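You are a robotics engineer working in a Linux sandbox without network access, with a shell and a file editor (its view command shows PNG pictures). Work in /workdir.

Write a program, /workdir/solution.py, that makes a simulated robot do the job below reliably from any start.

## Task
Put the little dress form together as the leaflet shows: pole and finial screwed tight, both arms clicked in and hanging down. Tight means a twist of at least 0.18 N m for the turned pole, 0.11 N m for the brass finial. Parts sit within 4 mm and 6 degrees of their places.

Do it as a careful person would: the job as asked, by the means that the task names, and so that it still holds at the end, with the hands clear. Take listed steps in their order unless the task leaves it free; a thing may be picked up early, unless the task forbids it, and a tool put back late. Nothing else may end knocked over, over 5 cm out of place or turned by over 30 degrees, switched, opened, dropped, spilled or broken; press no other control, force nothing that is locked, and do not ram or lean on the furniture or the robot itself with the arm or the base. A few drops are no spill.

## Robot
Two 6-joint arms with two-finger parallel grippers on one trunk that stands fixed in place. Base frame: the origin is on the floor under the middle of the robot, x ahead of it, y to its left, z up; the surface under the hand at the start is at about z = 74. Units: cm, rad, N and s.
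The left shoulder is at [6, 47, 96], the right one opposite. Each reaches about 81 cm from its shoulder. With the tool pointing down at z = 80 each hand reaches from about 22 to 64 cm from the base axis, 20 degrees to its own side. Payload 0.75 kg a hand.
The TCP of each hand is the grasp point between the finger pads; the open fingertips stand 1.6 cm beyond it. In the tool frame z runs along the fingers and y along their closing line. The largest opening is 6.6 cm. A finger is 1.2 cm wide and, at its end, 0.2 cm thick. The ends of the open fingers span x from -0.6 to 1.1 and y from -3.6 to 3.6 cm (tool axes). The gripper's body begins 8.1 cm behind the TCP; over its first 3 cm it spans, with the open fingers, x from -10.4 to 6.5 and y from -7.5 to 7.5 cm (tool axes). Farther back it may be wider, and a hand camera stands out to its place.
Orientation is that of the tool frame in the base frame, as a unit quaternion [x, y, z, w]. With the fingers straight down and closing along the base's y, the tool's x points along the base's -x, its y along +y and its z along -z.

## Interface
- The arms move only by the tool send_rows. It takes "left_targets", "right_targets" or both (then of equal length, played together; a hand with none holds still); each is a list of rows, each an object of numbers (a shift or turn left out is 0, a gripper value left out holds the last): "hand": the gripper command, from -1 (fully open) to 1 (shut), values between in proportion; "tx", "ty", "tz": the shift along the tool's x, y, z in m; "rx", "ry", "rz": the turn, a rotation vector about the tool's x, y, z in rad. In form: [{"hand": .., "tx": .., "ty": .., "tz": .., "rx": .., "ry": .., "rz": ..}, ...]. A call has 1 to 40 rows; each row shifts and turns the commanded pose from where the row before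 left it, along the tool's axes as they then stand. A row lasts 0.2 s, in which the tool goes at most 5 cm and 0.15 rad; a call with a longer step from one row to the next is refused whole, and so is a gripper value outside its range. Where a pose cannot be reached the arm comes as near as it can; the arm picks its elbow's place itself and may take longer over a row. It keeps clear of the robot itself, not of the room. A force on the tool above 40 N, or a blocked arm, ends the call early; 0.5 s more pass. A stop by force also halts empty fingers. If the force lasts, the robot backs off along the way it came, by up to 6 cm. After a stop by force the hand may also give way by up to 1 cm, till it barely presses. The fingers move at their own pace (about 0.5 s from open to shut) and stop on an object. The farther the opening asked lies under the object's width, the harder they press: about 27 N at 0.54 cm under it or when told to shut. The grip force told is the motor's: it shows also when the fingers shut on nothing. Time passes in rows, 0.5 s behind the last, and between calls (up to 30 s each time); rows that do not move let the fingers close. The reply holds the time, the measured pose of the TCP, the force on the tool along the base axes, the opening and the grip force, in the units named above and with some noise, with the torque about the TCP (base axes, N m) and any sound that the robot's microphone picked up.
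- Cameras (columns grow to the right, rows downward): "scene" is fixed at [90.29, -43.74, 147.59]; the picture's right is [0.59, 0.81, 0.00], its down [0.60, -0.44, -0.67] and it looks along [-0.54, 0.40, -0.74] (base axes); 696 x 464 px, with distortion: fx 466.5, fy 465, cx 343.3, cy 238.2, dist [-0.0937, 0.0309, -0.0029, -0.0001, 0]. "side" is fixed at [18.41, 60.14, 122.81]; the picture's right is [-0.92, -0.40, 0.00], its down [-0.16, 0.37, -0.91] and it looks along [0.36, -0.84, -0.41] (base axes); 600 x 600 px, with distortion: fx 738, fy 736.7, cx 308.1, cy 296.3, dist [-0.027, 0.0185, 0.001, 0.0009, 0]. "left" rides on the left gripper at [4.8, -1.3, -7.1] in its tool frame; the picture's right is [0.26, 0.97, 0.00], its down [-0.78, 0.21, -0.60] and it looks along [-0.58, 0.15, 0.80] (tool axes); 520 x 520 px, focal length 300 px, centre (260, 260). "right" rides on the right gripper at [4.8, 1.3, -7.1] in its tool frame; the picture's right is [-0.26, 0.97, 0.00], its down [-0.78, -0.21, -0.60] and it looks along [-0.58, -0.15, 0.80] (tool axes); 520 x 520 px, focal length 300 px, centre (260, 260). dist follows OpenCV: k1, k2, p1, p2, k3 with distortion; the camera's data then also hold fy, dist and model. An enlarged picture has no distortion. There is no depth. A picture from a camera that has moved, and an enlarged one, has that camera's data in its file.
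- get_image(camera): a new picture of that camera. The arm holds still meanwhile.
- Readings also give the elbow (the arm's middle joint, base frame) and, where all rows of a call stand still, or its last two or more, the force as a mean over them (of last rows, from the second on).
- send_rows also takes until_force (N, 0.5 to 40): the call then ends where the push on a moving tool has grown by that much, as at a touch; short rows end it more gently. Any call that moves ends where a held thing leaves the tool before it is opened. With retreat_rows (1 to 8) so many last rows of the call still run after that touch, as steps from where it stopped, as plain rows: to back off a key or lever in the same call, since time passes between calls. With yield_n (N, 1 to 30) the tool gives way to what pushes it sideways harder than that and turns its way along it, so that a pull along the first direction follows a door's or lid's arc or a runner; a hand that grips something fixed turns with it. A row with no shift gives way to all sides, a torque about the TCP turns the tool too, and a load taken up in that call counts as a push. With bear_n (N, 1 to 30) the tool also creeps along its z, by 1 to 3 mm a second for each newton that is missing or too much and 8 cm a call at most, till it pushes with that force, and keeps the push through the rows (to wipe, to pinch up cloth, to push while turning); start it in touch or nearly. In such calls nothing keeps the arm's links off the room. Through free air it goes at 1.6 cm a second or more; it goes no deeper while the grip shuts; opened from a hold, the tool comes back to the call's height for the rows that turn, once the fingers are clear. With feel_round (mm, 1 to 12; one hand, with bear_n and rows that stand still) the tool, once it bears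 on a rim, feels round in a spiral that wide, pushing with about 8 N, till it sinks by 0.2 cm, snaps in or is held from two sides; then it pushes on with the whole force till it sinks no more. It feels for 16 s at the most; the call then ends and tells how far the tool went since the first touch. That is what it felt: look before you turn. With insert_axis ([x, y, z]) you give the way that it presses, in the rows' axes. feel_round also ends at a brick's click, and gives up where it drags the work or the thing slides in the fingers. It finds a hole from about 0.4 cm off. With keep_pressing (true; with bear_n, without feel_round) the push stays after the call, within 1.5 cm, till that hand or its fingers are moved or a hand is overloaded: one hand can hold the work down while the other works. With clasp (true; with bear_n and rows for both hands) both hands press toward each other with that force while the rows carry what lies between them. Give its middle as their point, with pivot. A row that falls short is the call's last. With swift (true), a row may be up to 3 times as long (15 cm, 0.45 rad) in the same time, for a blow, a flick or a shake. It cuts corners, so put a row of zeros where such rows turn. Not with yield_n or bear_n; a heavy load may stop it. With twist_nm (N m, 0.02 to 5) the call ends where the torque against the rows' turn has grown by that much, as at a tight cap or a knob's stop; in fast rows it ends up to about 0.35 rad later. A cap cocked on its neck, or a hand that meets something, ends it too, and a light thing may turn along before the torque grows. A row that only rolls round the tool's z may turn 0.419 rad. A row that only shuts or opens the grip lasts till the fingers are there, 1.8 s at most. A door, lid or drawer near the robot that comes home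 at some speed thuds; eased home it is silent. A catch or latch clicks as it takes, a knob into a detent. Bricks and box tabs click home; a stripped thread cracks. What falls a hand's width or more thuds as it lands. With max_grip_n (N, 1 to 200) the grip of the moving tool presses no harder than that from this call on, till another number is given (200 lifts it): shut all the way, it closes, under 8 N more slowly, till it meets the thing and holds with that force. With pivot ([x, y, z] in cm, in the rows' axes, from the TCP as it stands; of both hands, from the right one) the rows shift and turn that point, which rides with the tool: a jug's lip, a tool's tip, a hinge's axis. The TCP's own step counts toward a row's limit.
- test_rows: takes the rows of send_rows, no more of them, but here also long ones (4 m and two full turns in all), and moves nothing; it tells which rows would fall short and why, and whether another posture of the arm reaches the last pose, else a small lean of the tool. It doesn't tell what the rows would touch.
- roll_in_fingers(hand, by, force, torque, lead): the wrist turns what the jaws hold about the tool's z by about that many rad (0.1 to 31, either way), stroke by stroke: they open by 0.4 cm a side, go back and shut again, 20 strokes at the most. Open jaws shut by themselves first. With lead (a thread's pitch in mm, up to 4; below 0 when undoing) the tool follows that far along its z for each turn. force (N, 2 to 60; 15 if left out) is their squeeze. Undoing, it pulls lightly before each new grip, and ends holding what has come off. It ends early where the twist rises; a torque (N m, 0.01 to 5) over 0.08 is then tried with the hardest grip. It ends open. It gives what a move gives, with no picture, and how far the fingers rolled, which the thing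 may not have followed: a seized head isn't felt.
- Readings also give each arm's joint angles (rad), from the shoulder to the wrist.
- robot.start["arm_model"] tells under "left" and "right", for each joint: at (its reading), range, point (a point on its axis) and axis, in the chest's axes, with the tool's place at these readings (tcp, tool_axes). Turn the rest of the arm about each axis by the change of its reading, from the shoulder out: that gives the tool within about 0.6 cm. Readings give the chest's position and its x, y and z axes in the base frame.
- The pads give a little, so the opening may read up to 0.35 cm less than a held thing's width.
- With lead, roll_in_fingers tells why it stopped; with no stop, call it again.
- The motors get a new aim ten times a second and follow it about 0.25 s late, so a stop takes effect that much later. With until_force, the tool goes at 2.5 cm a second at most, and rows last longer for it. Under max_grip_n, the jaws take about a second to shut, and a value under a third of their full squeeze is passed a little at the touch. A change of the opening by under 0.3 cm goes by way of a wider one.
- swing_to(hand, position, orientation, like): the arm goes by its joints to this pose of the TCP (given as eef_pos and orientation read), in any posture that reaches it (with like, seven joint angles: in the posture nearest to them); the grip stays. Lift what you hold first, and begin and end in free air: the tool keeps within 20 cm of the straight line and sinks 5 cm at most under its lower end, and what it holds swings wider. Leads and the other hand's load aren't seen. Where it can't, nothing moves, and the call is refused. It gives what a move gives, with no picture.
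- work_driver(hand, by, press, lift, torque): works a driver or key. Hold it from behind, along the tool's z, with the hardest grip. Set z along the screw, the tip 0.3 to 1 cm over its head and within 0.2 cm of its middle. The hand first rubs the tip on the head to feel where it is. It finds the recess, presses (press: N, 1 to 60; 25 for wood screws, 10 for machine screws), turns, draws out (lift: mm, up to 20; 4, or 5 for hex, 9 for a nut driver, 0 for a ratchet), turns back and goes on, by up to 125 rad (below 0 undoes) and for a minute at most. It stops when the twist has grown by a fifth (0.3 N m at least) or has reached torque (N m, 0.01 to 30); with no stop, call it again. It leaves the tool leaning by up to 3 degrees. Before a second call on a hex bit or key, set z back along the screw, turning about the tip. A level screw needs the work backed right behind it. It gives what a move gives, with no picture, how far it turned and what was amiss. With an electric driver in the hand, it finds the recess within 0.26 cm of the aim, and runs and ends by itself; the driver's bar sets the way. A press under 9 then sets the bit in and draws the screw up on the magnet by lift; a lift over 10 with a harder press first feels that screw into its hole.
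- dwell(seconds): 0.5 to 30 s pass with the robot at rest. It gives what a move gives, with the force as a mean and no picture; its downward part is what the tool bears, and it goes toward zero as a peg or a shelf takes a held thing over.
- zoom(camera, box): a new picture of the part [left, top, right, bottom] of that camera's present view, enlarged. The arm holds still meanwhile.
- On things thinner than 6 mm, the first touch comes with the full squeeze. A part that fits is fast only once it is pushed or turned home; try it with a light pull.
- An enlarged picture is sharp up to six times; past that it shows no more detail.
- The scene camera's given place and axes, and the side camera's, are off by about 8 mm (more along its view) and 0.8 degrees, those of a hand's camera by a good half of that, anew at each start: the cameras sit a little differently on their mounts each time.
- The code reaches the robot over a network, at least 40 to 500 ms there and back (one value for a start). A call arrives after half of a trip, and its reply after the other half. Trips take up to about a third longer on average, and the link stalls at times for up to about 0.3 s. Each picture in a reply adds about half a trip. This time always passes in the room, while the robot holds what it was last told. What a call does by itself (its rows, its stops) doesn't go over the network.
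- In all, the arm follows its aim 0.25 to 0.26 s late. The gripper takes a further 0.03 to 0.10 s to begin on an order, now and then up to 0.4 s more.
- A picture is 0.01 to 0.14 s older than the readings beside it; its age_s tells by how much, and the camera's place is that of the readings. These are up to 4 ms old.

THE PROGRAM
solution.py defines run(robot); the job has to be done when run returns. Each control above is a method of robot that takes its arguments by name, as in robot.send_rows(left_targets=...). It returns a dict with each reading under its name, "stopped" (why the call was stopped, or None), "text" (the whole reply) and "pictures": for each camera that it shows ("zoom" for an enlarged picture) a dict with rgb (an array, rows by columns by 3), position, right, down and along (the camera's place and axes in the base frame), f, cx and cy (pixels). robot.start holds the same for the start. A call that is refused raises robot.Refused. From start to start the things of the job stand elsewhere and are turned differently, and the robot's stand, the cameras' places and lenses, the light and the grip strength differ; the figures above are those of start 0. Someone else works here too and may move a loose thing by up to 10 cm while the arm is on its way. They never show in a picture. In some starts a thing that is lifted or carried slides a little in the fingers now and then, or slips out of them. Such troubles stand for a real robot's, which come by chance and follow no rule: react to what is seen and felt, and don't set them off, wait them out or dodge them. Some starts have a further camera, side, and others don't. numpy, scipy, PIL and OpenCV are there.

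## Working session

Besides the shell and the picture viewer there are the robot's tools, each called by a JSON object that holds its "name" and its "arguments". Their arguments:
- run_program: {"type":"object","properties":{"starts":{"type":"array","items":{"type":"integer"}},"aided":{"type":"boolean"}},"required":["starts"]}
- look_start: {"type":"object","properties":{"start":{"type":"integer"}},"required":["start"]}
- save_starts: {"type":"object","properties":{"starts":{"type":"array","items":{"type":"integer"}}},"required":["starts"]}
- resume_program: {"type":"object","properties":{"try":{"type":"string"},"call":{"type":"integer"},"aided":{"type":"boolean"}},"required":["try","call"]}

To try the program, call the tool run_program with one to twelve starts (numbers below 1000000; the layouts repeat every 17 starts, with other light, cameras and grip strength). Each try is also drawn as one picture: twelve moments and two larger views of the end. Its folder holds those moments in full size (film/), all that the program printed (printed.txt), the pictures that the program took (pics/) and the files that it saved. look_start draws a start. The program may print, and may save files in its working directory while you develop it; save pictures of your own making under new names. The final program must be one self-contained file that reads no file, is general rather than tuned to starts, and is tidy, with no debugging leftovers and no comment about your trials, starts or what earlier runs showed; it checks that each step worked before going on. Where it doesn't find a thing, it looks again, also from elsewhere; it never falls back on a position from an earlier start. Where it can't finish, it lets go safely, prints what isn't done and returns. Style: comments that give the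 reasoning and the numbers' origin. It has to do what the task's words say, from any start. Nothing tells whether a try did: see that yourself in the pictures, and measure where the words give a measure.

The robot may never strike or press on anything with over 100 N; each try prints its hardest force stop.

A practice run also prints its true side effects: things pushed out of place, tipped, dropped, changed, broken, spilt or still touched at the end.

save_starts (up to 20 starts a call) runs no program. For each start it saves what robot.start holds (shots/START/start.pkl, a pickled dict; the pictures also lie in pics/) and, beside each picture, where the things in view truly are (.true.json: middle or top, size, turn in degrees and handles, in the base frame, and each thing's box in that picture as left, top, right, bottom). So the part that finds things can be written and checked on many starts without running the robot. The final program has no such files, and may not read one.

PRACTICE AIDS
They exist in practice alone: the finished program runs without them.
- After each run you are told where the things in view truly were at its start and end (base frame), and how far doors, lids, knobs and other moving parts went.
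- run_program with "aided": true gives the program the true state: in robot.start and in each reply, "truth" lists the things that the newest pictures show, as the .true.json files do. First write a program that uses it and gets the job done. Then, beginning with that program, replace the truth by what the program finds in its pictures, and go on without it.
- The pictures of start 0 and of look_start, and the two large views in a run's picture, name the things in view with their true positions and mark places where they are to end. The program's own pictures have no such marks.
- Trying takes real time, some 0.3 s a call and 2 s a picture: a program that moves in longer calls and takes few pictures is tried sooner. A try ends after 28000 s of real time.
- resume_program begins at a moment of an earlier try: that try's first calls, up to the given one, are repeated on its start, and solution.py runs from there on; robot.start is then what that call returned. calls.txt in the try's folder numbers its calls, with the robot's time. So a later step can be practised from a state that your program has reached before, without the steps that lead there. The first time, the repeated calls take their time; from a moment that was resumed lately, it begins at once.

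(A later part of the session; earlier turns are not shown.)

```bash
cd /workdir && cat src/50_hand.py src/60_room.py
```

```text
# ---------------------------------------------------------------------------------------------
# One arm with its gripper: readings, rows, and moves that make up for the joints' friction
# ---------------------------------------------------------------------------------------------
OPEN = 6.6
TIP = 1.6  # the fingertips stand this far beyond the TCP


class Trouble(Exception):
    """A step did not work out as planned."""


def finger(side):
    """A finger at no opening. Rows: z, half width, and the inner and outer face's y."""
    sections = [(TIP, 0.65, 0, 0.2), (-1, 1.5, 0.15, 1.25), (-4.5, 2.7, 0.45, 2.4), (-6, 3.3, 0.55, 2.7),
                (-8.7, 2.4, 0.65, 2.7)]
    return Block([(x, side * y, z) for z, half, *faces in sections for x in (-half, half) for y in faces])


FINGERS = {side: finger(side) for side in (1, -1)}
# The jaws' rail, the motor housing, the camera, and the bracket on the side opposite the camera.
PALM = [box((-3.4, 3.4), (-7.5, 7.5), (-12, -8.1)), box((-3.2, 3.2), (-3.2, 3.2), (-23, -12)),
        box((3, 6.9), (-3.2, 3.2), (-11.5, -7.1)), box((-12, -3), (-2.7, 2.7), (-16.5, -10.5))]


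def roomy(q):
    """How far the arm is from meeting itself: the wrist its own column or upper arm, and the
    bracket on the gripper the forearm."""
    tool, elbow, wrist, _ = chain(np.zeros(3), q)
    forearm = np.einsum("...i,...ij->...j", unit(elbow - wrist), tool[..., :3, :3])
    corners = np.array([[-12, y, HAND - 16.5] for y in (-2.7, 0, 2.7)])
    along = np.maximum(forearm @ corners.T, 0)
    bracket = np.sqrt((corners ** 2).sum(1) - along ** 2).min(-1) - 2.5
    column = np.maximum(np.linalg.norm(wrist[..., :2], axis=-1) - 12, wrist[..., 2] - 20)
    return np.minimum(bracket, np.minimum(column, np.linalg.norm(wrist, axis=-1) - 16))


class Camera(Body):
    def __init__(self, belief, parent, local, sd, name, robot):
        super().__init__(belief, parent, local, sd)
        self.name, self.lens = name, View(robot.start["pictures"][name])

    def preview(self, pose=None):
        """A view that serves to tell where things would show."""
        self.lens.pose = self.pose if pose is None else pose
        return self.lens


class Hand:
    """Friction leaves each joint free play: it stands still while its command is within BAND
    (measured by reversing each joint) and trails by half of that while it moves. So commands lead
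    by that half. A steady sag does not matter: `command` is reckoned anew from each joint that moved."""
    BAND = np.array([9, 17, 13, 3, 4, 8]) * 1e-3
    STIFFNESS = np.array([43, 265, 227, 78, 37, 10.4]) * 100  # N cm per rad, from force against lag
    GRAIN = 6e-4  # a change of a joint below this is not worth asking for
    REVERSAL = np.array([1.2, 2, 2, 4, 3, 4]) * 1e-3  # and below this not worth crossing the band for
    STRAIGHT = 0.22  # a wrist bent by less is too near its singular posture

    def __init__(self, robot, belief, side):
        self.robot, self.side, self.shoulder = robot, side, SHOULDER[side]
        self.linkage = Linkage(belief, side)
        self.read(robot.start)
        self.command, self.way, self.held = self.joints, np.zeros(6), None
        self.mount = inverse(self.read_pose) @ camera_pose(robot.start["pictures"][side])
        self.camera = Camera(belief, self.linkage, self.mount, [0.35] * 3 + [0.007] * 3, side, robot)

    @property
    def joints(self):
        return self.linkage.joints

    @property
    def pose(self):
        return self.linkage.pose

    def read(self, reply):
        name = self.side + "_"
        self.gap, self.grip_force = reply[name + "finger_gap"], reply[name + "grasp_force"]
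        self.force, self.moment = np.array(reply[name + "wrist_force"]), np.array(reply[name + "moment"])
        self.read_pose = frame(reply[name + "eef_pos"], Rotation.from_quat(reply[name + "orientation"]).as_matrix())
        self.locate(self.read_pose, np.delete(reply[name + "joint angles"], 2) * MIRROR[self.side], 7e-4)

    def locate(self, pose, q, q_sd):
        """Joint angles from the tool's pose, which is read more finely than they are."""
        sd = np.repeat([0.015, 7e-4], 3)
        J = jacobian(self.shoulder, q) / sd[:, None]
        error = twist_between(chain(self.shoulder, q)[0], pose) / sd
        self.linkage.moved_to(q + np.linalg.solve(J.T @ J + np.eye(6) / q_sd ** 2, J.T @ error))

    def solids(self, pose=None, gap=None):
        """The gripper as (pose, solids) pairs."""
        pose, gap = self.pose if pose is None else pose, self.gap if gap is None else gap
        return [(pose, PALM)] + [(pose @ frame((0, side * gap / 2, 0)), [f]) for side, f in FINGERS.items()]

    def postures(self, pose, spare=0.06):
        """Joint readings that bring the tool to pose, clear of the limits, the nearest first."""
        fit = [q for q in self.linkage.postures(pose)
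               if (q > JOINT_LOW + spare).all() and (q < JOINT_HIGH - spare).all()
               and q[2] > 0.3 + 2 * spare and abs(q[4]) > self.STRAIGHT / 2 + 2 * spare and roomy(q) > 15 * spare]
        return sorted(fit, key=lambda q: np.abs(q - self.joints).sum())

    def posture(self, pose, near=None, spare=0.01):
        """The posture for a pose that lies on the same branch as the present one."""
        near = self.joints if near is None else near
        for q in self.postures(pose, spare):
            if np.abs(q - near).max() < 1.2:
                return q
        raise Trouble(f"the {self.side} arm does not reach there")

    def rows(self, commands, gap=None):
        poses = chain(self.shoulder, np.array([self.command, *commands]))[0]
        rows = []
        for before, after in zip(poses, poses[1:]):
            step = inverse(before) @ after
            rows.append(dict(zip(("tx", "ty", "tz", "rx", "ry", "rz"),
                                 map(float, np.r_[step[:3, 3] / 100, turn_of(step[:3, :3])]))))
        if gap is not None:
            rows[0]["hand"] = 1 - 2 * gap / OPEN
        return rows

    def send(self, rows, **options):
        for first in range(0, len(rows), 40):
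            reply = self.robot.send_rows(**{self.side + "_targets": rows[first:first + 40]}, **options)
            self.read(reply)
            if reply["stopped"]:
                break
        return reply

    def follow(self, path, rest=2, gap=None):
        """Run through the postures of path, a row each, then put the commands back into the
        middle of the bands so that the joints stop creeping. Returns what is left to go."""
        start = q = self.joints
        commands, way = [], np.zeros(6)
        for goal in path:
            moving = np.abs(goal - q) > self.GRAIN
            way = np.where(moving, np.sign(goal - q), way)
            q = np.where(moving, goal, q)
            if not commands:
                commands.append(start + way * self.BAND / 2)
            commands.append(q + way * self.BAND / 2)
        reply = self.send(self.rows(commands + commands[-1:] * rest + [q], gap))
        left = q - self.joints
        stuck = np.abs(self.joints - start) < self.GRAIN
        self.command, self.way = np.where(stuck, q, self.joints), np.zeros(6)
        if reply["stopped"]:
            self.command = self.joints
            raise Trouble(f"the {self.side} arm was stopped: {reply['stopped']}")
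        return left

    def travel(self, waypoints, speed=3.5, gap=None):
        """Go through postures on straight lines of the joints, easing off at each corner."""
        path, q = [], self.joints
        for goal in waypoints:
            if q[4] * goal[4] < 0:
                # Rows cannot tell the robot which way to pass a straight wrist; a swing can.
                edge = np.sign(q[4]) * self.STRAIGHT
                before, after = (q + (goal - q) * np.clip((q[4] - e) / (q[4] - goal[4]), 0, 1) for e in (edge, -edge))
                self.follow(path + self.eased(q, before, speed), 1, gap)
                self.swing(after)
                path, q = [], self.joints
            path += self.eased(q, goal, speed)
            q = goal
        self.follow(path, 3, gap)

    def eased(self, q, goal, speed):
        """Rows may be 5 cm and 0.15 rad long; the eased line is pi/2 faster in its middle."""
        poses = chain(self.shoulder, np.linspace(q, goal, 30))[0]
        length = max(np.linalg.norm(np.diff(poses[:, :3, 3], axis=0), axis=1).max() * 29 / speed,
                     np.linalg.norm(np.diff(poses[:, :3, :3], axis=0), axis=(1, 2)).max() * 29 / 0.18,
                     np.abs(goal - q).max() / 0.16)
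        count = int(length * np.pi / 2) + 1
        return [q + (goal - q) * (1 - np.cos(np.pi * i / count)) / 2 for i in range(1, count + 1)]

    def swing(self, q):
        pose = chain(self.shoulder, q)[0]
        try:
            self.read(self.robot.swing_to(hand=self.side, position=pose[:3, 3].tolist(),
                                          orientation=Rotation.from_matrix(pose[:3, :3]).as_quat().tolist(),
                                          like=np.insert(q * MIRROR[self.side], 2, 0).tolist()))
        except self.robot.Refused:
            raise Trouble(f"the {self.side} wrist cannot bend over here")
        self.command, self.way = self.joints, np.zeros(6)

    def line(self, goal, pace):
        """Postures along the straight line of the tool to goal, pace cm apart."""
        start, path = self.pose, [self.joints]
        twist = twist_between(start, goal)
        count = int(max(np.linalg.norm(twist[:3]) / pace, np.linalg.norm(twist[3:]) / 0.08)) + 1
        for i in range(1, count + 1):
            path.append(self.posture(nudged(start, twist * i / count), path[-1]))
        return path[1:]

    def glide(self, goal, pace=1.0):
        self.follow(self.line(goal, pace))
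        return twist_between(self.pose, goal)

    def settle(self, goal, within=0.07, tries=4, lever=0.0):
        """Bring the tool to goal in free air, judged at `lever` cm beyond the TCP. The robot's
        aims scatter by about 0.5 mm, so this is partly a matter of trying again."""
        point = np.array([0, 0, lever])
        for attempt in range(tries + 1):
            off = max(np.linalg.norm(carry(goal, point) - carry(self.pose, point)),
                      5 * np.linalg.norm(twist_between(self.pose, goal)[3:]))
            if off < within or attempt == tries:
                return off
            self.glide(goal)

    def feed(self, goal, axis=None, gain=0.5):
        """One row to goal, and the joints stay at the edges of their bands: the steadiest way to
        make a short move. Only a share of the last error is made up, since about half of it is
        scatter; none along `axis`, where it may come from a touch. Returns what is left to go."""
        expected = self.command - self.way * self.BAND / 2
        error = self.joints - expected
        if axis is not None:
            J = jacobian(self.shoulder, self.joints)
            error -= np.linalg.solve(J, np.r_[axis, 0, 0, 0]) * (axis @ J[:3] @ error)
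        error *= np.where(self.way == 0, np.sign(gain), gain)
        step = self.posture(goal) - expected - error
        way = np.where(np.abs(step) > self.REVERSAL, np.sign(step), self.way)
        moves = step * way > 0
        self.command = self.command + moves * error
        command = self.command + moves * step + (way - self.way) * self.BAND / 2
        if self.send(self.rows([command]) + [{}])["stopped"]:
            self.command, self.way = self.joints, np.zeros(6)
            raise Trouble(f"the {self.side} arm met something hard")
        self.command, self.way = command, way
        return twist_between(self.pose, goal)[:3]

    def push(self, goal, force, step=0.3, gain=0.0):
        """Go on to goal in steps; True if the push grows by `force` first. While all joints keep
        going one way their friction is steady, and the force reads to about 1 N."""
        axis = unit(goal[:3, 3] - self.pose[:3, 3])
        ahead = (goal[:3, 3] - self.linkage.tool(self.command - self.way * self.BAND / 2)[:3, 3]) @ axis
        left, free = (goal[:3, 3] - self.pose[:3, 3]) @ axis, self.force @ axis
        while left > step / 2:
            ahead -= step
            lag = self.feed(shifted(goal, -axis * ahead), axis, gain) @ axis
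            before, left = left, ahead + lag
            if free - self.force @ axis > force or lag > 1 + force / 5:
                return True
            if before - left > step / 2:
                free = (free + self.force @ axis) / 2
        return False

    def roll(self, angle, **options):
        """Turn the last joint alone; rows that do only that may be 0.419 rad long."""
        count = int(abs(angle) / 0.41) + 1
        stopped = self.send([{"rz": float(angle / count)}] * count, **options)["stopped"]
        self.command = self.command + [0, 0, 0, 0, 0, angle]
        if stopped:
            self.command, self.way = self.joints, np.zeros(6)
        return stopped

    def lean(self, force, point):
        """The change of the command that makes the arm press with this force at the point."""
        return jacobian(self.shoulder, self.joints, point)[:3].T @ force / self.STIFFNESS

    def relax(self):
        """Stop pushing."""
        q = self.joints
        self.send(self.rows([q]))
        self.command, self.way = q, np.zeros(6)

    def grip(self, gap, force=200):
        self.send([{"hand": float(1 - 2 * gap / OPEN)}], max_grip_n=force)
# ---------------------------------------------------------------------------------------------
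# The room: parts, what the arms have to keep clear of, and ways through it
# ---------------------------------------------------------------------------------------------
def skin_points(solids, gap=0.7):
    """Points all over the solids, about gap apart."""
    points = []
    for solid in solids:
        rows = np.arange(len(solid.z))
        for k in np.interp(np.linspace(0, solid.run[-1], int(solid.run[-1] / gap) + 2), solid.run, rows):
            count = max(1, int(2 * np.pi * np.interp(k, rows, solid.radius[:, 0]) / gap + 0.99))
            ring = solid.surface(np.full(count, k), np.arange(count) * 2 * np.pi / count)[0]
            points.append(carry(solid.pose, ring))
    return np.concatenate(points)


def hull_of(points):
    """A coarse convex solid round the points: their extremes in 26 directions."""
    directions = np.array([d for d in itertools.product((-1, 0, 1), repeat=3) if any(d)])
    return Block(points[np.unique((points @ directions.T).argmax(0))])


def to_segments(points, a, b):
    """Distances (n, k) of k points from n segments."""
    along = b - a
    t = np.clip(((points - a[:, None]) * along[:, None]).sum(2) / (along * along).sum(1)[:, None], 0, 1)
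    return np.linalg.norm(points - a[:, None] - t[..., None] * along[:, None], axis=2)


class Part(Body):
    def __init__(self, belief, name, solids, heavy=False):
        super().__init__(belief, None, np.eye(4), np.zeros(6))
        self.name, self.solids, self.heavy, self.known = name, solids, heavy, False
        self.points = skin_points(solids)
        self.hull = hull_of(self.points)
        self.middle = (self.points.min(0) + self.points.max(0)) / 2
        self.size = np.linalg.norm(self.points - self.middle, axis=1).max()
        self.girth = np.median(np.ptp(self.points, axis=0)) / 2

    @property
    def centre(self):
        return carry(self.pose, self.middle)

    def tipped(self, tools, ends):
        """Whether these tool poses tip a heavy part so far that it would swivel in the fingers."""
        up = ends[0, 2, :3]
        limit = max(12 * DEG, angle_between(up, ends[1, 2, :3]) + 12 * DEG)
        return self.heavy and (tools[:, 2, :3] @ up).min() < np.cos(limit)

    def rides_on(self, other):
        node = self
        while isinstance(node, Body) and node is not other:
            node = node.parent
        return node is other


class Room:
    """Knows where things are, and plans the arms' ways between them."""
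    LINK = 3.8  # radius of the arms' links

    def __init__(self, hands, parts):
        self.hands, self.parts = hands, parts
        self.leaflet_x = lambda y: 100.0
        self.clutter = np.zeros((0, 3))

    def other(self, hand):
        return next(h for h in self.hands if h is not hand)

    def screens(self, camera, but=()):
        """All that can hide something from the camera, as (pose, solids) pairs."""
        screens = [(p.pose, p.solids) for p in self.parts if p.known and p not in but]
        for hand in self.hands:
            if hand in but:
                continue
            palm, *fingers = hand.solids()
            screens += fingers
            if hand.camera is not camera:
                _, elbow, wrist, _ = chain(hand.shoulder, hand.joints + hand.linkage.errors[:6])
                screens += [palm] + [(frame(a, turn_between(UP, unit(b - a))), [LINK_BLOCK])
                                     for a, b in ((wrist, elbow), (elbow, hand.shoulder))]
        return screens

    def furniture(self, points, floor):
        """Distance from the table, the robot's own plate and the leaflet, which leans back."""
        x, y, z = np.moveaxis(points, -1, 0)
        plate = np.maximum(x - 19, z - 83.5)
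        leaflet = np.maximum(0.9 * (self.leaflet_x(y) + 0.45 * (z - TABLE_Z) - x), z - TABLE_Z - 27)
        return np.minimum(z - floor, np.minimum(plate, leaflet))

    def obstacles(self, hand, but):
        """Points with radii: the parts, the clutter and the other arm."""
        points = [self.clutter] + [carry(p.pose, p.points) for p in self.parts
                                   if p.known and p not in but and not p.rides_on(hand.linkage)]
        radii = [np.zeros(sum(map(len, points)))]
        other = self.other(hand)
        if other not in but:
            _, elbow, wrist, _ = chain(other.shoulder, other.joints + other.linkage.errors[:6])
            links = np.vstack([np.linspace(other.shoulder, elbow, 12), np.linspace(elbow, wrist, 12)])
            shell = np.vstack([carry(pose, s.shell) for pose, solids in other.solids() for s in solids])
            points += [links, shell]
            radii += [np.full(len(links), self.LINK + 1), np.full(len(shell), 0.5)]
        return np.vstack(points), np.concatenate(radii)

    def clearance(self, hand, postures, gap=None, load=None, but=(), floor=TABLE_Z, enough=5.0):
        """For each posture, how far the arm stays from all else, up to `enough`. `load` is a
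        list of (part, its pose in the tool); what the hand holds now, if left out."""
        postures = np.atleast_2d(postures)
        tools = hand.linkage.tool(postures)
        _, elbows, wrists, _ = chain(hand.shoulder, postures + hand.linkage.errors[:6])
        if load is None:
            load = [(p, inverse(hand.pose) @ p.pose) for p in self.parts if p.rides_on(hand.linkage)]
        pieces = [(pose, s) for pose, solids in hand.solids(np.eye(4), gap) for s in solids]
        pieces += [(pose, part.hull) for part, pose in load]
        corners = np.vstack([carry(pose, s.corners) for pose, s in pieces])
        corners = np.einsum("nij,kj->nki", tools[:, :3, :3], corners) + tools[:, None, :3, 3]
        links = np.linspace(elbows, wrists, 4).swapaxes(0, 1)
        clear = np.minimum(self.furniture(corners, floor).min(1), self.furniture(links, floor).min(1) - self.LINK)
        clear = np.minimum(clear, enough)
        points, radii = self.obstacles(hand, [*but, *(part for part, _ in load)])
        if len(points):
            clear = np.minimum(clear, (to_segments(points, elbows, wrists) - radii).min(1) - self.LINK)
            local = np.einsum("nki,nij->nkj", points - tools[:, None, :3, 3], tools[:, :3, :3])
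            for pose, solid in pieces:
                box_of = carry(pose, solid.corners)
                pad = enough + radii[:, None]
                i, k = np.nonzero(((local > box_of.min(0) - pad) & (local < box_of.max(0) + pad)).all(2))
                np.minimum.at(clear, i, solid.distance(carry(inverse(pose), local[i, k])) - radii[k])
        return clear

    def raised(self, hand, q, height):
        """A posture with the tool higher up, drawn in and tipped outward as far as that takes."""
        pose = hand.linkage.tool(q)
        outward = level(heading(pose[:3, 3] - hand.shoulder))
        for inward, tip in [(0, 0), (0.3, 0.015), (0.6, 0.03), (0.9, 0.045)]:
            twist = height * np.r_[UP - inward * outward, tip * np.cross(outward, UP)]
            for higher in hand.postures(nudged(pose, twist)):
                if np.abs(higher - q).max() < 0.6 + 0.04 * height:
                    return higher
        return None

    def plan(self, hand, goal, gap=None, margin=2.5):
        """Waypoints to goal. Near either end the way may be as tight as that end is."""
        start, floor = hand.joints, TABLE_Z + 3  # with the margin that clears the cotton reels
        gap = max(hand.gap, gap or 0)
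        ends = hand.linkage.tool(np.array([start, goal]))
        at_ends = self.clearance(hand, [start, goal], gap, floor=floor)

        def free(a, b):
            line = np.linspace(a, b, int(np.abs((b - a) * [60, 60, 45, 20, 20, 12]).sum() / 2.5) + 2)
            tools = hand.linkage.tool(line)
            away = (np.linalg.norm(tools[:, None, :3, 3] - ends[:, :3, 3], axis=2)
                    + 3 * np.linalg.norm(tools[:, None, :3, :3] - ends[:, :3, :3], axis=(2, 3)))
            needed = np.minimum(margin, (at_ends - 0.3 + 0.15 * away).min(1))
            if roomy(line[1:]).min() < min(roomy(start), 0) or hand.held is not None and hand.held.tipped(tools, ends):
                return False
            return all((self.clearance(hand, line[i::4], gap, floor=floor, enough=margin) >= needed[i::4]).all()
                       for i in range(min(4, len(line))))

        if free(start, goal):
            return [goal]
        outs, ins = [start], [goal]
        for height in (4, 9, 15, 22, 30):
            for ladder, end in ((outs, start), (ins, goal)):
                higher = self.raised(hand, end, height)
                if higher is not None and free(ladder[-1], higher):
                    ladder.append(higher)
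                    for i, j in itertools.product(range(len(outs)), range(len(ins))):
                        if (outs[i] is higher or ins[j] is higher) and free(outs[i], ins[j]):
                            return self.shortened(outs[:i + 1] + ins[j::-1], free)
        # Two trees of random postures grow toward each other.
        random, trees = np.random.default_rng(0), [[outs[:i + 1] for i in range(len(outs))],
                                                   [ins[:i + 1] for i in range(len(ins))]]
        for attempt in range(150):
            q = np.clip((start + goal) / 2 + [0, -0.4, 0, 0, 0, 0] + random.normal(size=6) * 0.45,
                        JOINT_LOW + [0.1, 0.1, 0.5, 0.1, 0.1, 0.1], JOINT_HIGH - 0.1)
            q[4] = np.copysign(max(abs(q[4]), hand.STRAIGHT), q[4])
            joined = []
            for tree in trees:
                branch = min(tree, key=lambda b: np.abs(b[-1] - q).sum())
                if free(branch[-1], q):
                    tree.append(branch + [q])
                    joined.append(branch)
            if len(joined) == 2:
                return self.shortened(joined[0] + [q] + joined[1][::-1], free)
        raise Trouble(f"no free way for the {hand.side} arm")

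    @staticmethod
    def shortened(way, free):
        short = [way[0]]
        for i in range(1, len(way) - 1):
            if not free(short[-1], way[i + 1]):
                short.append(way[i])
        return short[1:] + way[-1:]

    def go(self, hand, goal, gap=None):
        hand.travel(self.plan(hand, goal, gap), 3.5 if hand.held is None else 2.5, gap)


LINK_BLOCK = box((-3, 3), (-3, 3), (-3, FOREARM + 3))
```

```bash
cd /workdir && cat src/70_sight.py src/80_skills.py
```

```text
# ---------------------------------------------------------------------------------------------
# Sight: aiming a camera, and feeding what it shows to the belief
# ---------------------------------------------------------------------------------------------
class Sight:
    def __init__(self, robot, belief, room):
        self.robot, self.belief, self.room = robot, belief, room
        self.fixed = [Camera(belief, None, camera_pose(picture), [0.8] * 3 + [0.012] * 3, name, robot)
                      for name, picture in robot.start["pictures"].items() if name not in SHOULDER]

    def snap(self, camera, points=None, border=0.0):
        """A new picture, enlarged to the points and `border` cm round them if they are given."""
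        lens, name, box_ = camera.preview(), camera.name, None
        if points is not None:
            pixel = np.clip(lens.project(points), 0, lens.size)
            border = border * lens.focal / np.linalg.norm(np.mean(points, 0) - lens.eye)
            # Enlarged pictures keep the camera's proportions, and are sharp up to six times.
            part = max(((np.ptp(pixel, axis=0) + 2 * border) / lens.size).max(), 1 / 6)
            if part < 0.85:
                half = lens.size * part / 2
                middle = np.clip((pixel.min(0) + pixel.max(0)) / 2, half, lens.size - half)
                box_ = [int(round(v)) for v in np.r_[middle - half, middle + half]]
        if box_ is None:
            picture = self.robot.get_image(camera=name)["pictures"][name]
        else:
            picture = self.robot.zoom(camera=name, box=box_)["pictures"]["zoom"]
        for hand in self.room.hands:
            if hand.camera is camera:
                hand.locate(camera_pose(picture) @ inverse(hand.mount), hand.joints, 0.01)
        view = View(picture)
        view.camera, view.pose = camera, camera.pose
        return view

    def relative(self, part, node):
        """How the part's pose, seen from a camera or another node, depends on the state."""
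        point = part.pose[:3, 3]
        return part.sensitivity(point) - node.sensitivity(point)

    def doubt(self, part, node, point=None):
        """The largest standard deviation of where a point of the part is, seen from node."""
        point = part.centre if point is None else point
        spread = self.belief.spread(part.sensitivity(point) - node.sensitivity(point))
        return np.sqrt(np.linalg.eigvalsh(spread[:3, :3])[-1])

    def fit(self, view, part):
        view.pose = view.camera.pose
        return Fit(view, part.solids, part.pose, self.belief.spread(self.relative(part, view.camera)),
                   self.room.screens(view.camera, [part]))

    def take_in(self, view, part, fit):
        """A whole fit may be off by 0.2 mm and 4 mrad, and its size tells the distance to 0.4 %."""
        along = np.r_[(part.pose[:3, 3] - view.eye) * 0.004, 0, 0, 0]
        slop = np.diag([0.02] * 3 + [0.004] * 3) ** 2 + np.outer(along, along)
        fade = np.linalg.inv(np.eye(6) + fit.information @ slop)
        self.belief.update(self.relative(part, view.camera), fade @ fit.information, fade @ fit.evidence)
        view.pose = view.camera.pose

    def measure(self, view, part):
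        """True if the part shows where it is believed to be, False if not, None if it is hidden."""
        middle = view.project(part.centre)
        reach = part.size * view.focal / np.linalg.norm(part.centre - view.eye)
        if (middle < -reach).any() or (middle > view.size + reach).any() or \
                (part.centre - view.eye) @ view.pose[:3, 2] < 2:
            return None
        fit = self.fit(view, part)
        if fit.count < (20 if fit.share > 0.25 else 60):
            return None
        if fit.support < 0.62 or fit.surprise > 35:
            return False
        # Where the search was wide, a partial match may well be something else.
        if self.doubt(part, view.camera) > 0.3 * part.girth and (fit.share < 0.7 or fit.support < 0.75):
            return None
        self.take_in(view, part, fit)
        return True

    def measure_all(self, view, first=()):
        """Fit every known part. Large and well-known ones go first and steady the others."""
        parts = sorted((p for p in self.room.parts if p.known),
                       key=lambda p: self.doubt(p, view.camera) / p.girth - 0.02 * (p in first))
        return {part: self.measure(view, part) for part in parts}

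    def look(self, camera, *parts, points=None):
        """Take a picture of these parts, or of these points on them, and tell which showed."""
        if points is None and parts:
            points = np.vstack([carry(p.pose, p.hull.corners) for p in parts])
        border = 0.6 + 2.5 * max((self.doubt(p, camera) for p in parts), default=0)
        seen = self.measure_all(self.snap(camera, points, border), parts)
        return [seen[part] for part in parts]

    def viewpoints(self, hand, target, distances, rolls=(0,)):
        """(posture, direction from target to camera, distance) that put target a little above
        the picture's middle, where the fingers are not."""
        mount = hand.camera.local
        ray = mount[:3, :3] @ unit([0, -0.22, 1])
        across = unit(np.array([0, 1, 0]) - ray * ray[1])
        in_tool = np.c_[np.cross(across, ray), across, ray]
        outward = heading(target - hand.shoulder)
        for azimuth, elevation, distance, roll in itertools.product(
                outward + np.arange(-120, 121, 20) * DEG, np.arange(12, 90, 12) * DEG, distances, rolls):
            axes = tool_axes(azimuth, np.pi / 2 - elevation, roll)
            R = axes @ in_tool.T
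            for q in hand.postures(frame(target - distance * axes[:, 2] - R @ mount[:3, 3], R)):
                yield q, -axes[:, 2], distance

    def aim(self, hand, points, distance, dislike, rolls=(0,), but=()):
        """Move to the least disliked viewpoint that shows most of the points."""
        points = np.atleast_2d(points)
        distances = distance * np.array([1, 1.3, 1.7])
        options = [(dislike(direction) + 0.8 * np.log(far / distance) + 0.06 * np.abs(q - hand.joints).sum()
                    + 0.15 * abs(q[3]) + 0.3 * (q[4] < 0), q)
                   for q, direction, far in self.viewpoints(hand, points.mean(0), distances, rolls)]
        screens = self.room.screens(hand.camera, [hand, *but])
        ways_tried = 0
        for _, q in sorted(options, key=lambda option: option[0]):
            tool = hand.linkage.tool(q)
            if hand.camera.preview(tool @ hand.camera.local).shows(points, screens).mean() < 0.7 or \
                    self.room.clearance(hand, q, OPEN, floor=TABLE_Z + 2.5, enough=3.5)[0] < 3:
                continue
            try:
                way = self.room.plan(hand, q, OPEN)
            except Trouble:
                ways_tried += 1
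                if ways_tried > 3:
                    break
                continue
            hand.travel(way, gap=OPEN)
            return True
        return False


def from_about(azimuth, elevation):
    """A dislike for viewpoints: their angle from this direction, as seen from the target."""
    wish = level(azimuth) * np.cos(elevation) + UP * np.sin(elevation)
    return lambda direction: 1.5 * angle_between(direction, wish)
# ---------------------------------------------------------------------------------------------
# Handling: picking parts up and putting them down
# ---------------------------------------------------------------------------------------------
# Where each part is held: height on its axis, width there, and how far beyond the TCP.
HOLDS = {"iron foot": (3.2, 0.58, 0.8), "pin dish": (0.85, 5.57, 1.0), "turned pole": (3.8, 2.6, 1.0),
         "brass collar": (0.75, 3.0, 1.0), "linen torso": (19.3, 2.7, 0.9), "neck cap": (0.7, 3.06, 1.0),
         "brass finial": (1.9, 2.4, 0.5), "padded arm": (-3.0, 2.0, 0.9)}
YAWS = np.arange(24) * 15 * DEG


class Grasp:
    """The tool's pose in a part's frame, and the postures to take and to leave the part."""

    def __init__(self, local, width, cost):
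        self.local, self.width, self.cost = local, width, cost
        self.gap = min(width + 2.2, OPEN)


Move = namedtuple("Move", "cost hand grasp goal taking leaving")


def awkwardness(q):
    """The wrist is least exact when nearly straight, and a rolled forearm settles slowly."""
    return 0.3 * abs(q[3]) + 0.08 * abs(q[5]) + 3 * max(0.45 - abs(q[4]), 0) + 0.3 * (q[4] < 0) + max(0.7 - q[2], 0)


class Handler:
    def __init__(self, robot):
        self.robot, self.belief = robot, Belief()
        self.hands = self.left, self.right = [Hand(robot, self.belief, side) for side in SHOULDER]
        shapes = [("iron foot", FOOT, True), ("pin dish", DISH), ("turned pole", POLE), ("brass collar", COLLAR),
                  ("linen torso", TORSO, True), ("neck cap", CAP), ("brass finial", FINIAL),
                  ("padded arm", ARM), ("padded arm", ARM)]
        self.parts = [Part(self.belief, *shape) for shape in shapes]
        self.foot, self.dish, self.pole, self.collar, self.torso, self.cap, self.finial, *self.arms = self.parts
        self.room = Room(self.hands, self.parts)
        self.sight = Sight(robot, self.belief, self.room)

    def grasps(self, part, pitches):
        """Ways to hold a part across its axis, the fingers leaning from it by one of the pitches."""
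        height, width, beyond = HOLDS[part.name]
        # A padded arm is pinched in line with its peg, which leaves the peg's way free.
        azimuths, ideal = ((np.pi / 2, -np.pi / 2), np.pi / 2) if part in self.arms else (YAWS, 0)
        for pitch, azimuth in itertools.product(pitches, azimuths):
            R = tool_axes(azimuth, pitch)
            tool = part.pose @ part.solids[0].pose @ frame(UP * height - R[:, 2] * beyond, R)
            if abs(tool[2, 1]) < 0.3 and tool[2, 2] < 0.05:
                lowest = carry(tool, FINGERS[1].corners)[:, 2].min()
                local = inverse(part.pose) @ shifted(tool, UP * max(TABLE_Z + 0.22 - lowest, 0))
                if min(block.distance(carry(inverse(local), part.points)).min() for block in PALM) > 0.2:
                    yield Grasp(local, width, abs(abs(pitch) - ideal) * (0.3 if part is self.torso else 1.2))

    @staticmethod
    def stand_off(pose, part, tool):
        """How far the tool backs along its fingers till they are well clear of the part."""
        local = carry(inverse(tool) @ pose, part.points)
        return np.clip(TIP + 2.5 - local[np.abs(local[:, 0]) < 2, 2].min(initial=0), 5, 12)

    def rate(self, hand, tools, gap, load, but):
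        """(cost, postures) for running through tool poses; None if out of reach or blocked."""
        for q in sorted(hand.postures(tools[0]), key=awkwardness):
            postures = [q]
            try:
                for tool in tools[1:]:
                    postures.append(hand.posture(tool, postures[-1], 0.05))
            except Trouble:
                continue
            # The fingertips may come close to the table; nothing else should come close to anything.
            clear = self.room.clearance(hand, postures, gap, load, [*but, self.room.other(hand)], TABLE_Z - 1.5, 2).min()
            palm = carry(tools[0], np.vstack([block.corners for block in PALM]))[:, 2].min() - TABLE_Z
            clear = min(clear, palm - 0.5)
            if clear > 0.4:
                return awkwardness(q) + 0.8 * max(1.6 - clear, 0) ** 2, postures
        return None

    def choose(self, part, grasps, goals, approach, hands, fine=False, but=()):
        """The cheapest way to take the part to one of the goals, (cost, pose) pairs, where it
        arrives against the vector `approach`, given in the goal's axes. `fine` work there is
        unsteady with a stretched elbow."""
        quick, exact, options = {}, {}, []

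        def at_least(hand, tool):
            key = hand.side, (tool.round(2) + 0).tobytes()
            if key not in quick:
                quick[key] = min(map(awkwardness, hand.postures(tool)), default=np.inf)
            return quick[key], key

        for hand, grasp in itertools.product(hands, grasps):
            taking, take_key = at_least(hand, part.pose @ grasp.local)
            for cost, goal in goals if taking < np.inf else ():
                leaving, leave_key = at_least(hand, goal @ grasp.local)
                if leaving < np.inf:
                    options.append((grasp.cost + cost + taking + leaving, cost, hand, grasp, goal, take_key, leave_key))
        best = None
        for bound, cost, hand, grasp, goal, take_key, leave_key in sorted(options, key=lambda option: option[0]):
            if best is not None and bound >= best.cost:
                break
            if take_key not in exact:
                tool = part.pose @ grasp.local
                back = self.stand_off(part.pose, part, tool)
                tools = [tool, shifted(tool, UP * 3), tool @ frame((0, 0, -back / 2)), tool @ frame((0, 0, -back))]
                exact[take_key] = self.rate(hand, tools, grasp.gap, [], [part])
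            if exact[take_key] and leave_key not in exact:
                tool = goal @ grasp.local
                tools = [tool, tool @ frame((0, 0, -4)), goal @ frame(approach) @ grasp.local]
                exact[leave_key] = self.rate(hand, tools, min(grasp.width + 1, OPEN), [], [part, *but])
            if exact[take_key] and exact[leave_key]:
                (taking_cost, taking), (leaving_cost, leaving) = exact[take_key], exact[leave_key]
                cost += grasp.cost + taking_cost + leaving_cost + 5 * fine * max(1.1 - leaving[-1][2], 0)
                if best is None or cost < best.cost:
                    way = hand.linkage.tool(np.linspace(taking[1], leaving[-1], 7))
                    if not part.tipped(way, way[[0, -1]]):
                        best = Move(cost, hand, grasp, goal, taking, leaving)
        return best

    def park(self, hand):
        """Folded up in front of its own shoulder, the arm is out of the other's way."""
        self.room.go(hand, np.array([-0.3 * np.sign(hand.shoulder[1]), -0.45, 1.9, 0, 1.35, 0]))

    def go(self, hand, postures, gap=None):
        """Go to the last of the postures. The other arm gives way if it is near any of them."""
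        other = self.room.other(hand)
        if other.held is None and self.room.clearance(hand, postures, OPEN, [], self.parts, 0).min() < 4 and \
                self.room.clearance(hand, postures, OPEN, [], [*self.parts, other], 0).min() > \
                self.room.clearance(hand, postures, OPEN, [], self.parts, 0).min():
            self.park(other)
        try:
            self.room.go(hand, postures[-1], gap)
        except Trouble:
            if other.held is not None:
                raise
            self.park(other)
            self.room.go(hand, postures[-1], gap)

    def close_on(self, hand, part, grasp, postures, force=200):
        """Approach, look again, and close the fingers."""
        self.go(hand, postures, OPEN)
        for back in (1.8, 0):
            if not self.sight.look(hand.camera, part)[0] and back:
                raise Trouble(f"the {part.name} is not where it was")
            tool = part.pose @ grasp.local
            if back:
                hand.settle(tool @ frame((0, 0, -self.stand_off(part.pose, part, tool))), 0.3, 1)
                hand.grip(grasp.gap)
            hand.glide(tool @ frame((0, 0, -back)))
        hand.settle(tool, 0.1, 2)
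        hand.grip(0, force)

    def take(self, part, move):
        """Pick the part up. It then rides on the hand."""
        hand, grasp = move.hand, move.grasp
        self.close_on(hand, part, grasp, move.taking)
        if not -0.5 < hand.gap - grasp.width < 0.3:
            raise Trouble(f"the fingers closed to {hand.gap:.1f} cm on the {part.name}")
        self.attach(hand, part, grasp)
        lifted = shifted(hand.pose, UP * 3)
        hand.glide(lifted)
        hand.settle(lifted, 0.6, 2)

    def attach(self, hand, part, grasp):
        """The jaws centre the part between them and set it parallel to their faces."""
        doubt = self.sight.doubt(part, hand.linkage)
        in_tool = inverse(hand.pose) @ part.pose
        axis = (in_tool @ part.solids[0].pose)[:3, 2]
        in_tool[:3, :3] = turn_between(axis, unit(axis * [1, 0, 1])) @ in_tool[:3, :3]
        in_tool[1, 3] -= carry(in_tool, grasp.local[:3, 3] + grasp.local[:3, 2])[1]
        rolled = 0.08 if part in self.arms else 0.02  # the first finger to touch rolls a lying part
        part.put(hand.linkage, hand.pose @ in_tool, [doubt + 0.08, 0.08, doubt + 0.05 + rolled, rolled, 0.03, 0.02])
        hand.held = part

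    def tool_for(self, hand, pose):
        """Where the tool has to be for the part that it holds to be at pose."""
        return pose @ inverse(hand.held.local)

    def let_go(self, hand, parent, pose, sd, opening=1.2):
        """Open the fingers a little and back off along them."""
        part = hand.held
        hand.grip(min(hand.gap + opening, OPEN))
        part.put(parent, pose, sd)
        hand.held = None
        self.back_off(hand, part)

    def back_off(self, hand, part):
        back = self.stand_off(part.pose, part, hand.pose)
        for share in (1, 0.7, 0.4):
            try:
                return hand.glide(hand.pose @ frame((0, 0, -back * share)), 1.5)
            except Trouble:
                continue

    def put_down(self, part, move):
        hand = move.hand
        self.go(hand, move.leaving)
        self.sight.look(hand.camera, part)
        for height in (2, 1.4, 0.9):
            hand.feed(self.tool_for(hand, shifted(move.goal, UP * height)), gain=0.7)
        hand.push(self.tool_for(hand, shifted(move.goal, UP * -2)), 8 if part is self.foot else 3.5)
        standing = frame(np.r_[part.pose[:2, 3], move.goal[2, 3]], move.goal[:3, :3])
        self.let_go(hand, None, standing, [0.3, 0.3, 0.01, 0.001, 0.001, 0.05])
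        return self.sight.look(hand.camera, part)[0]
```

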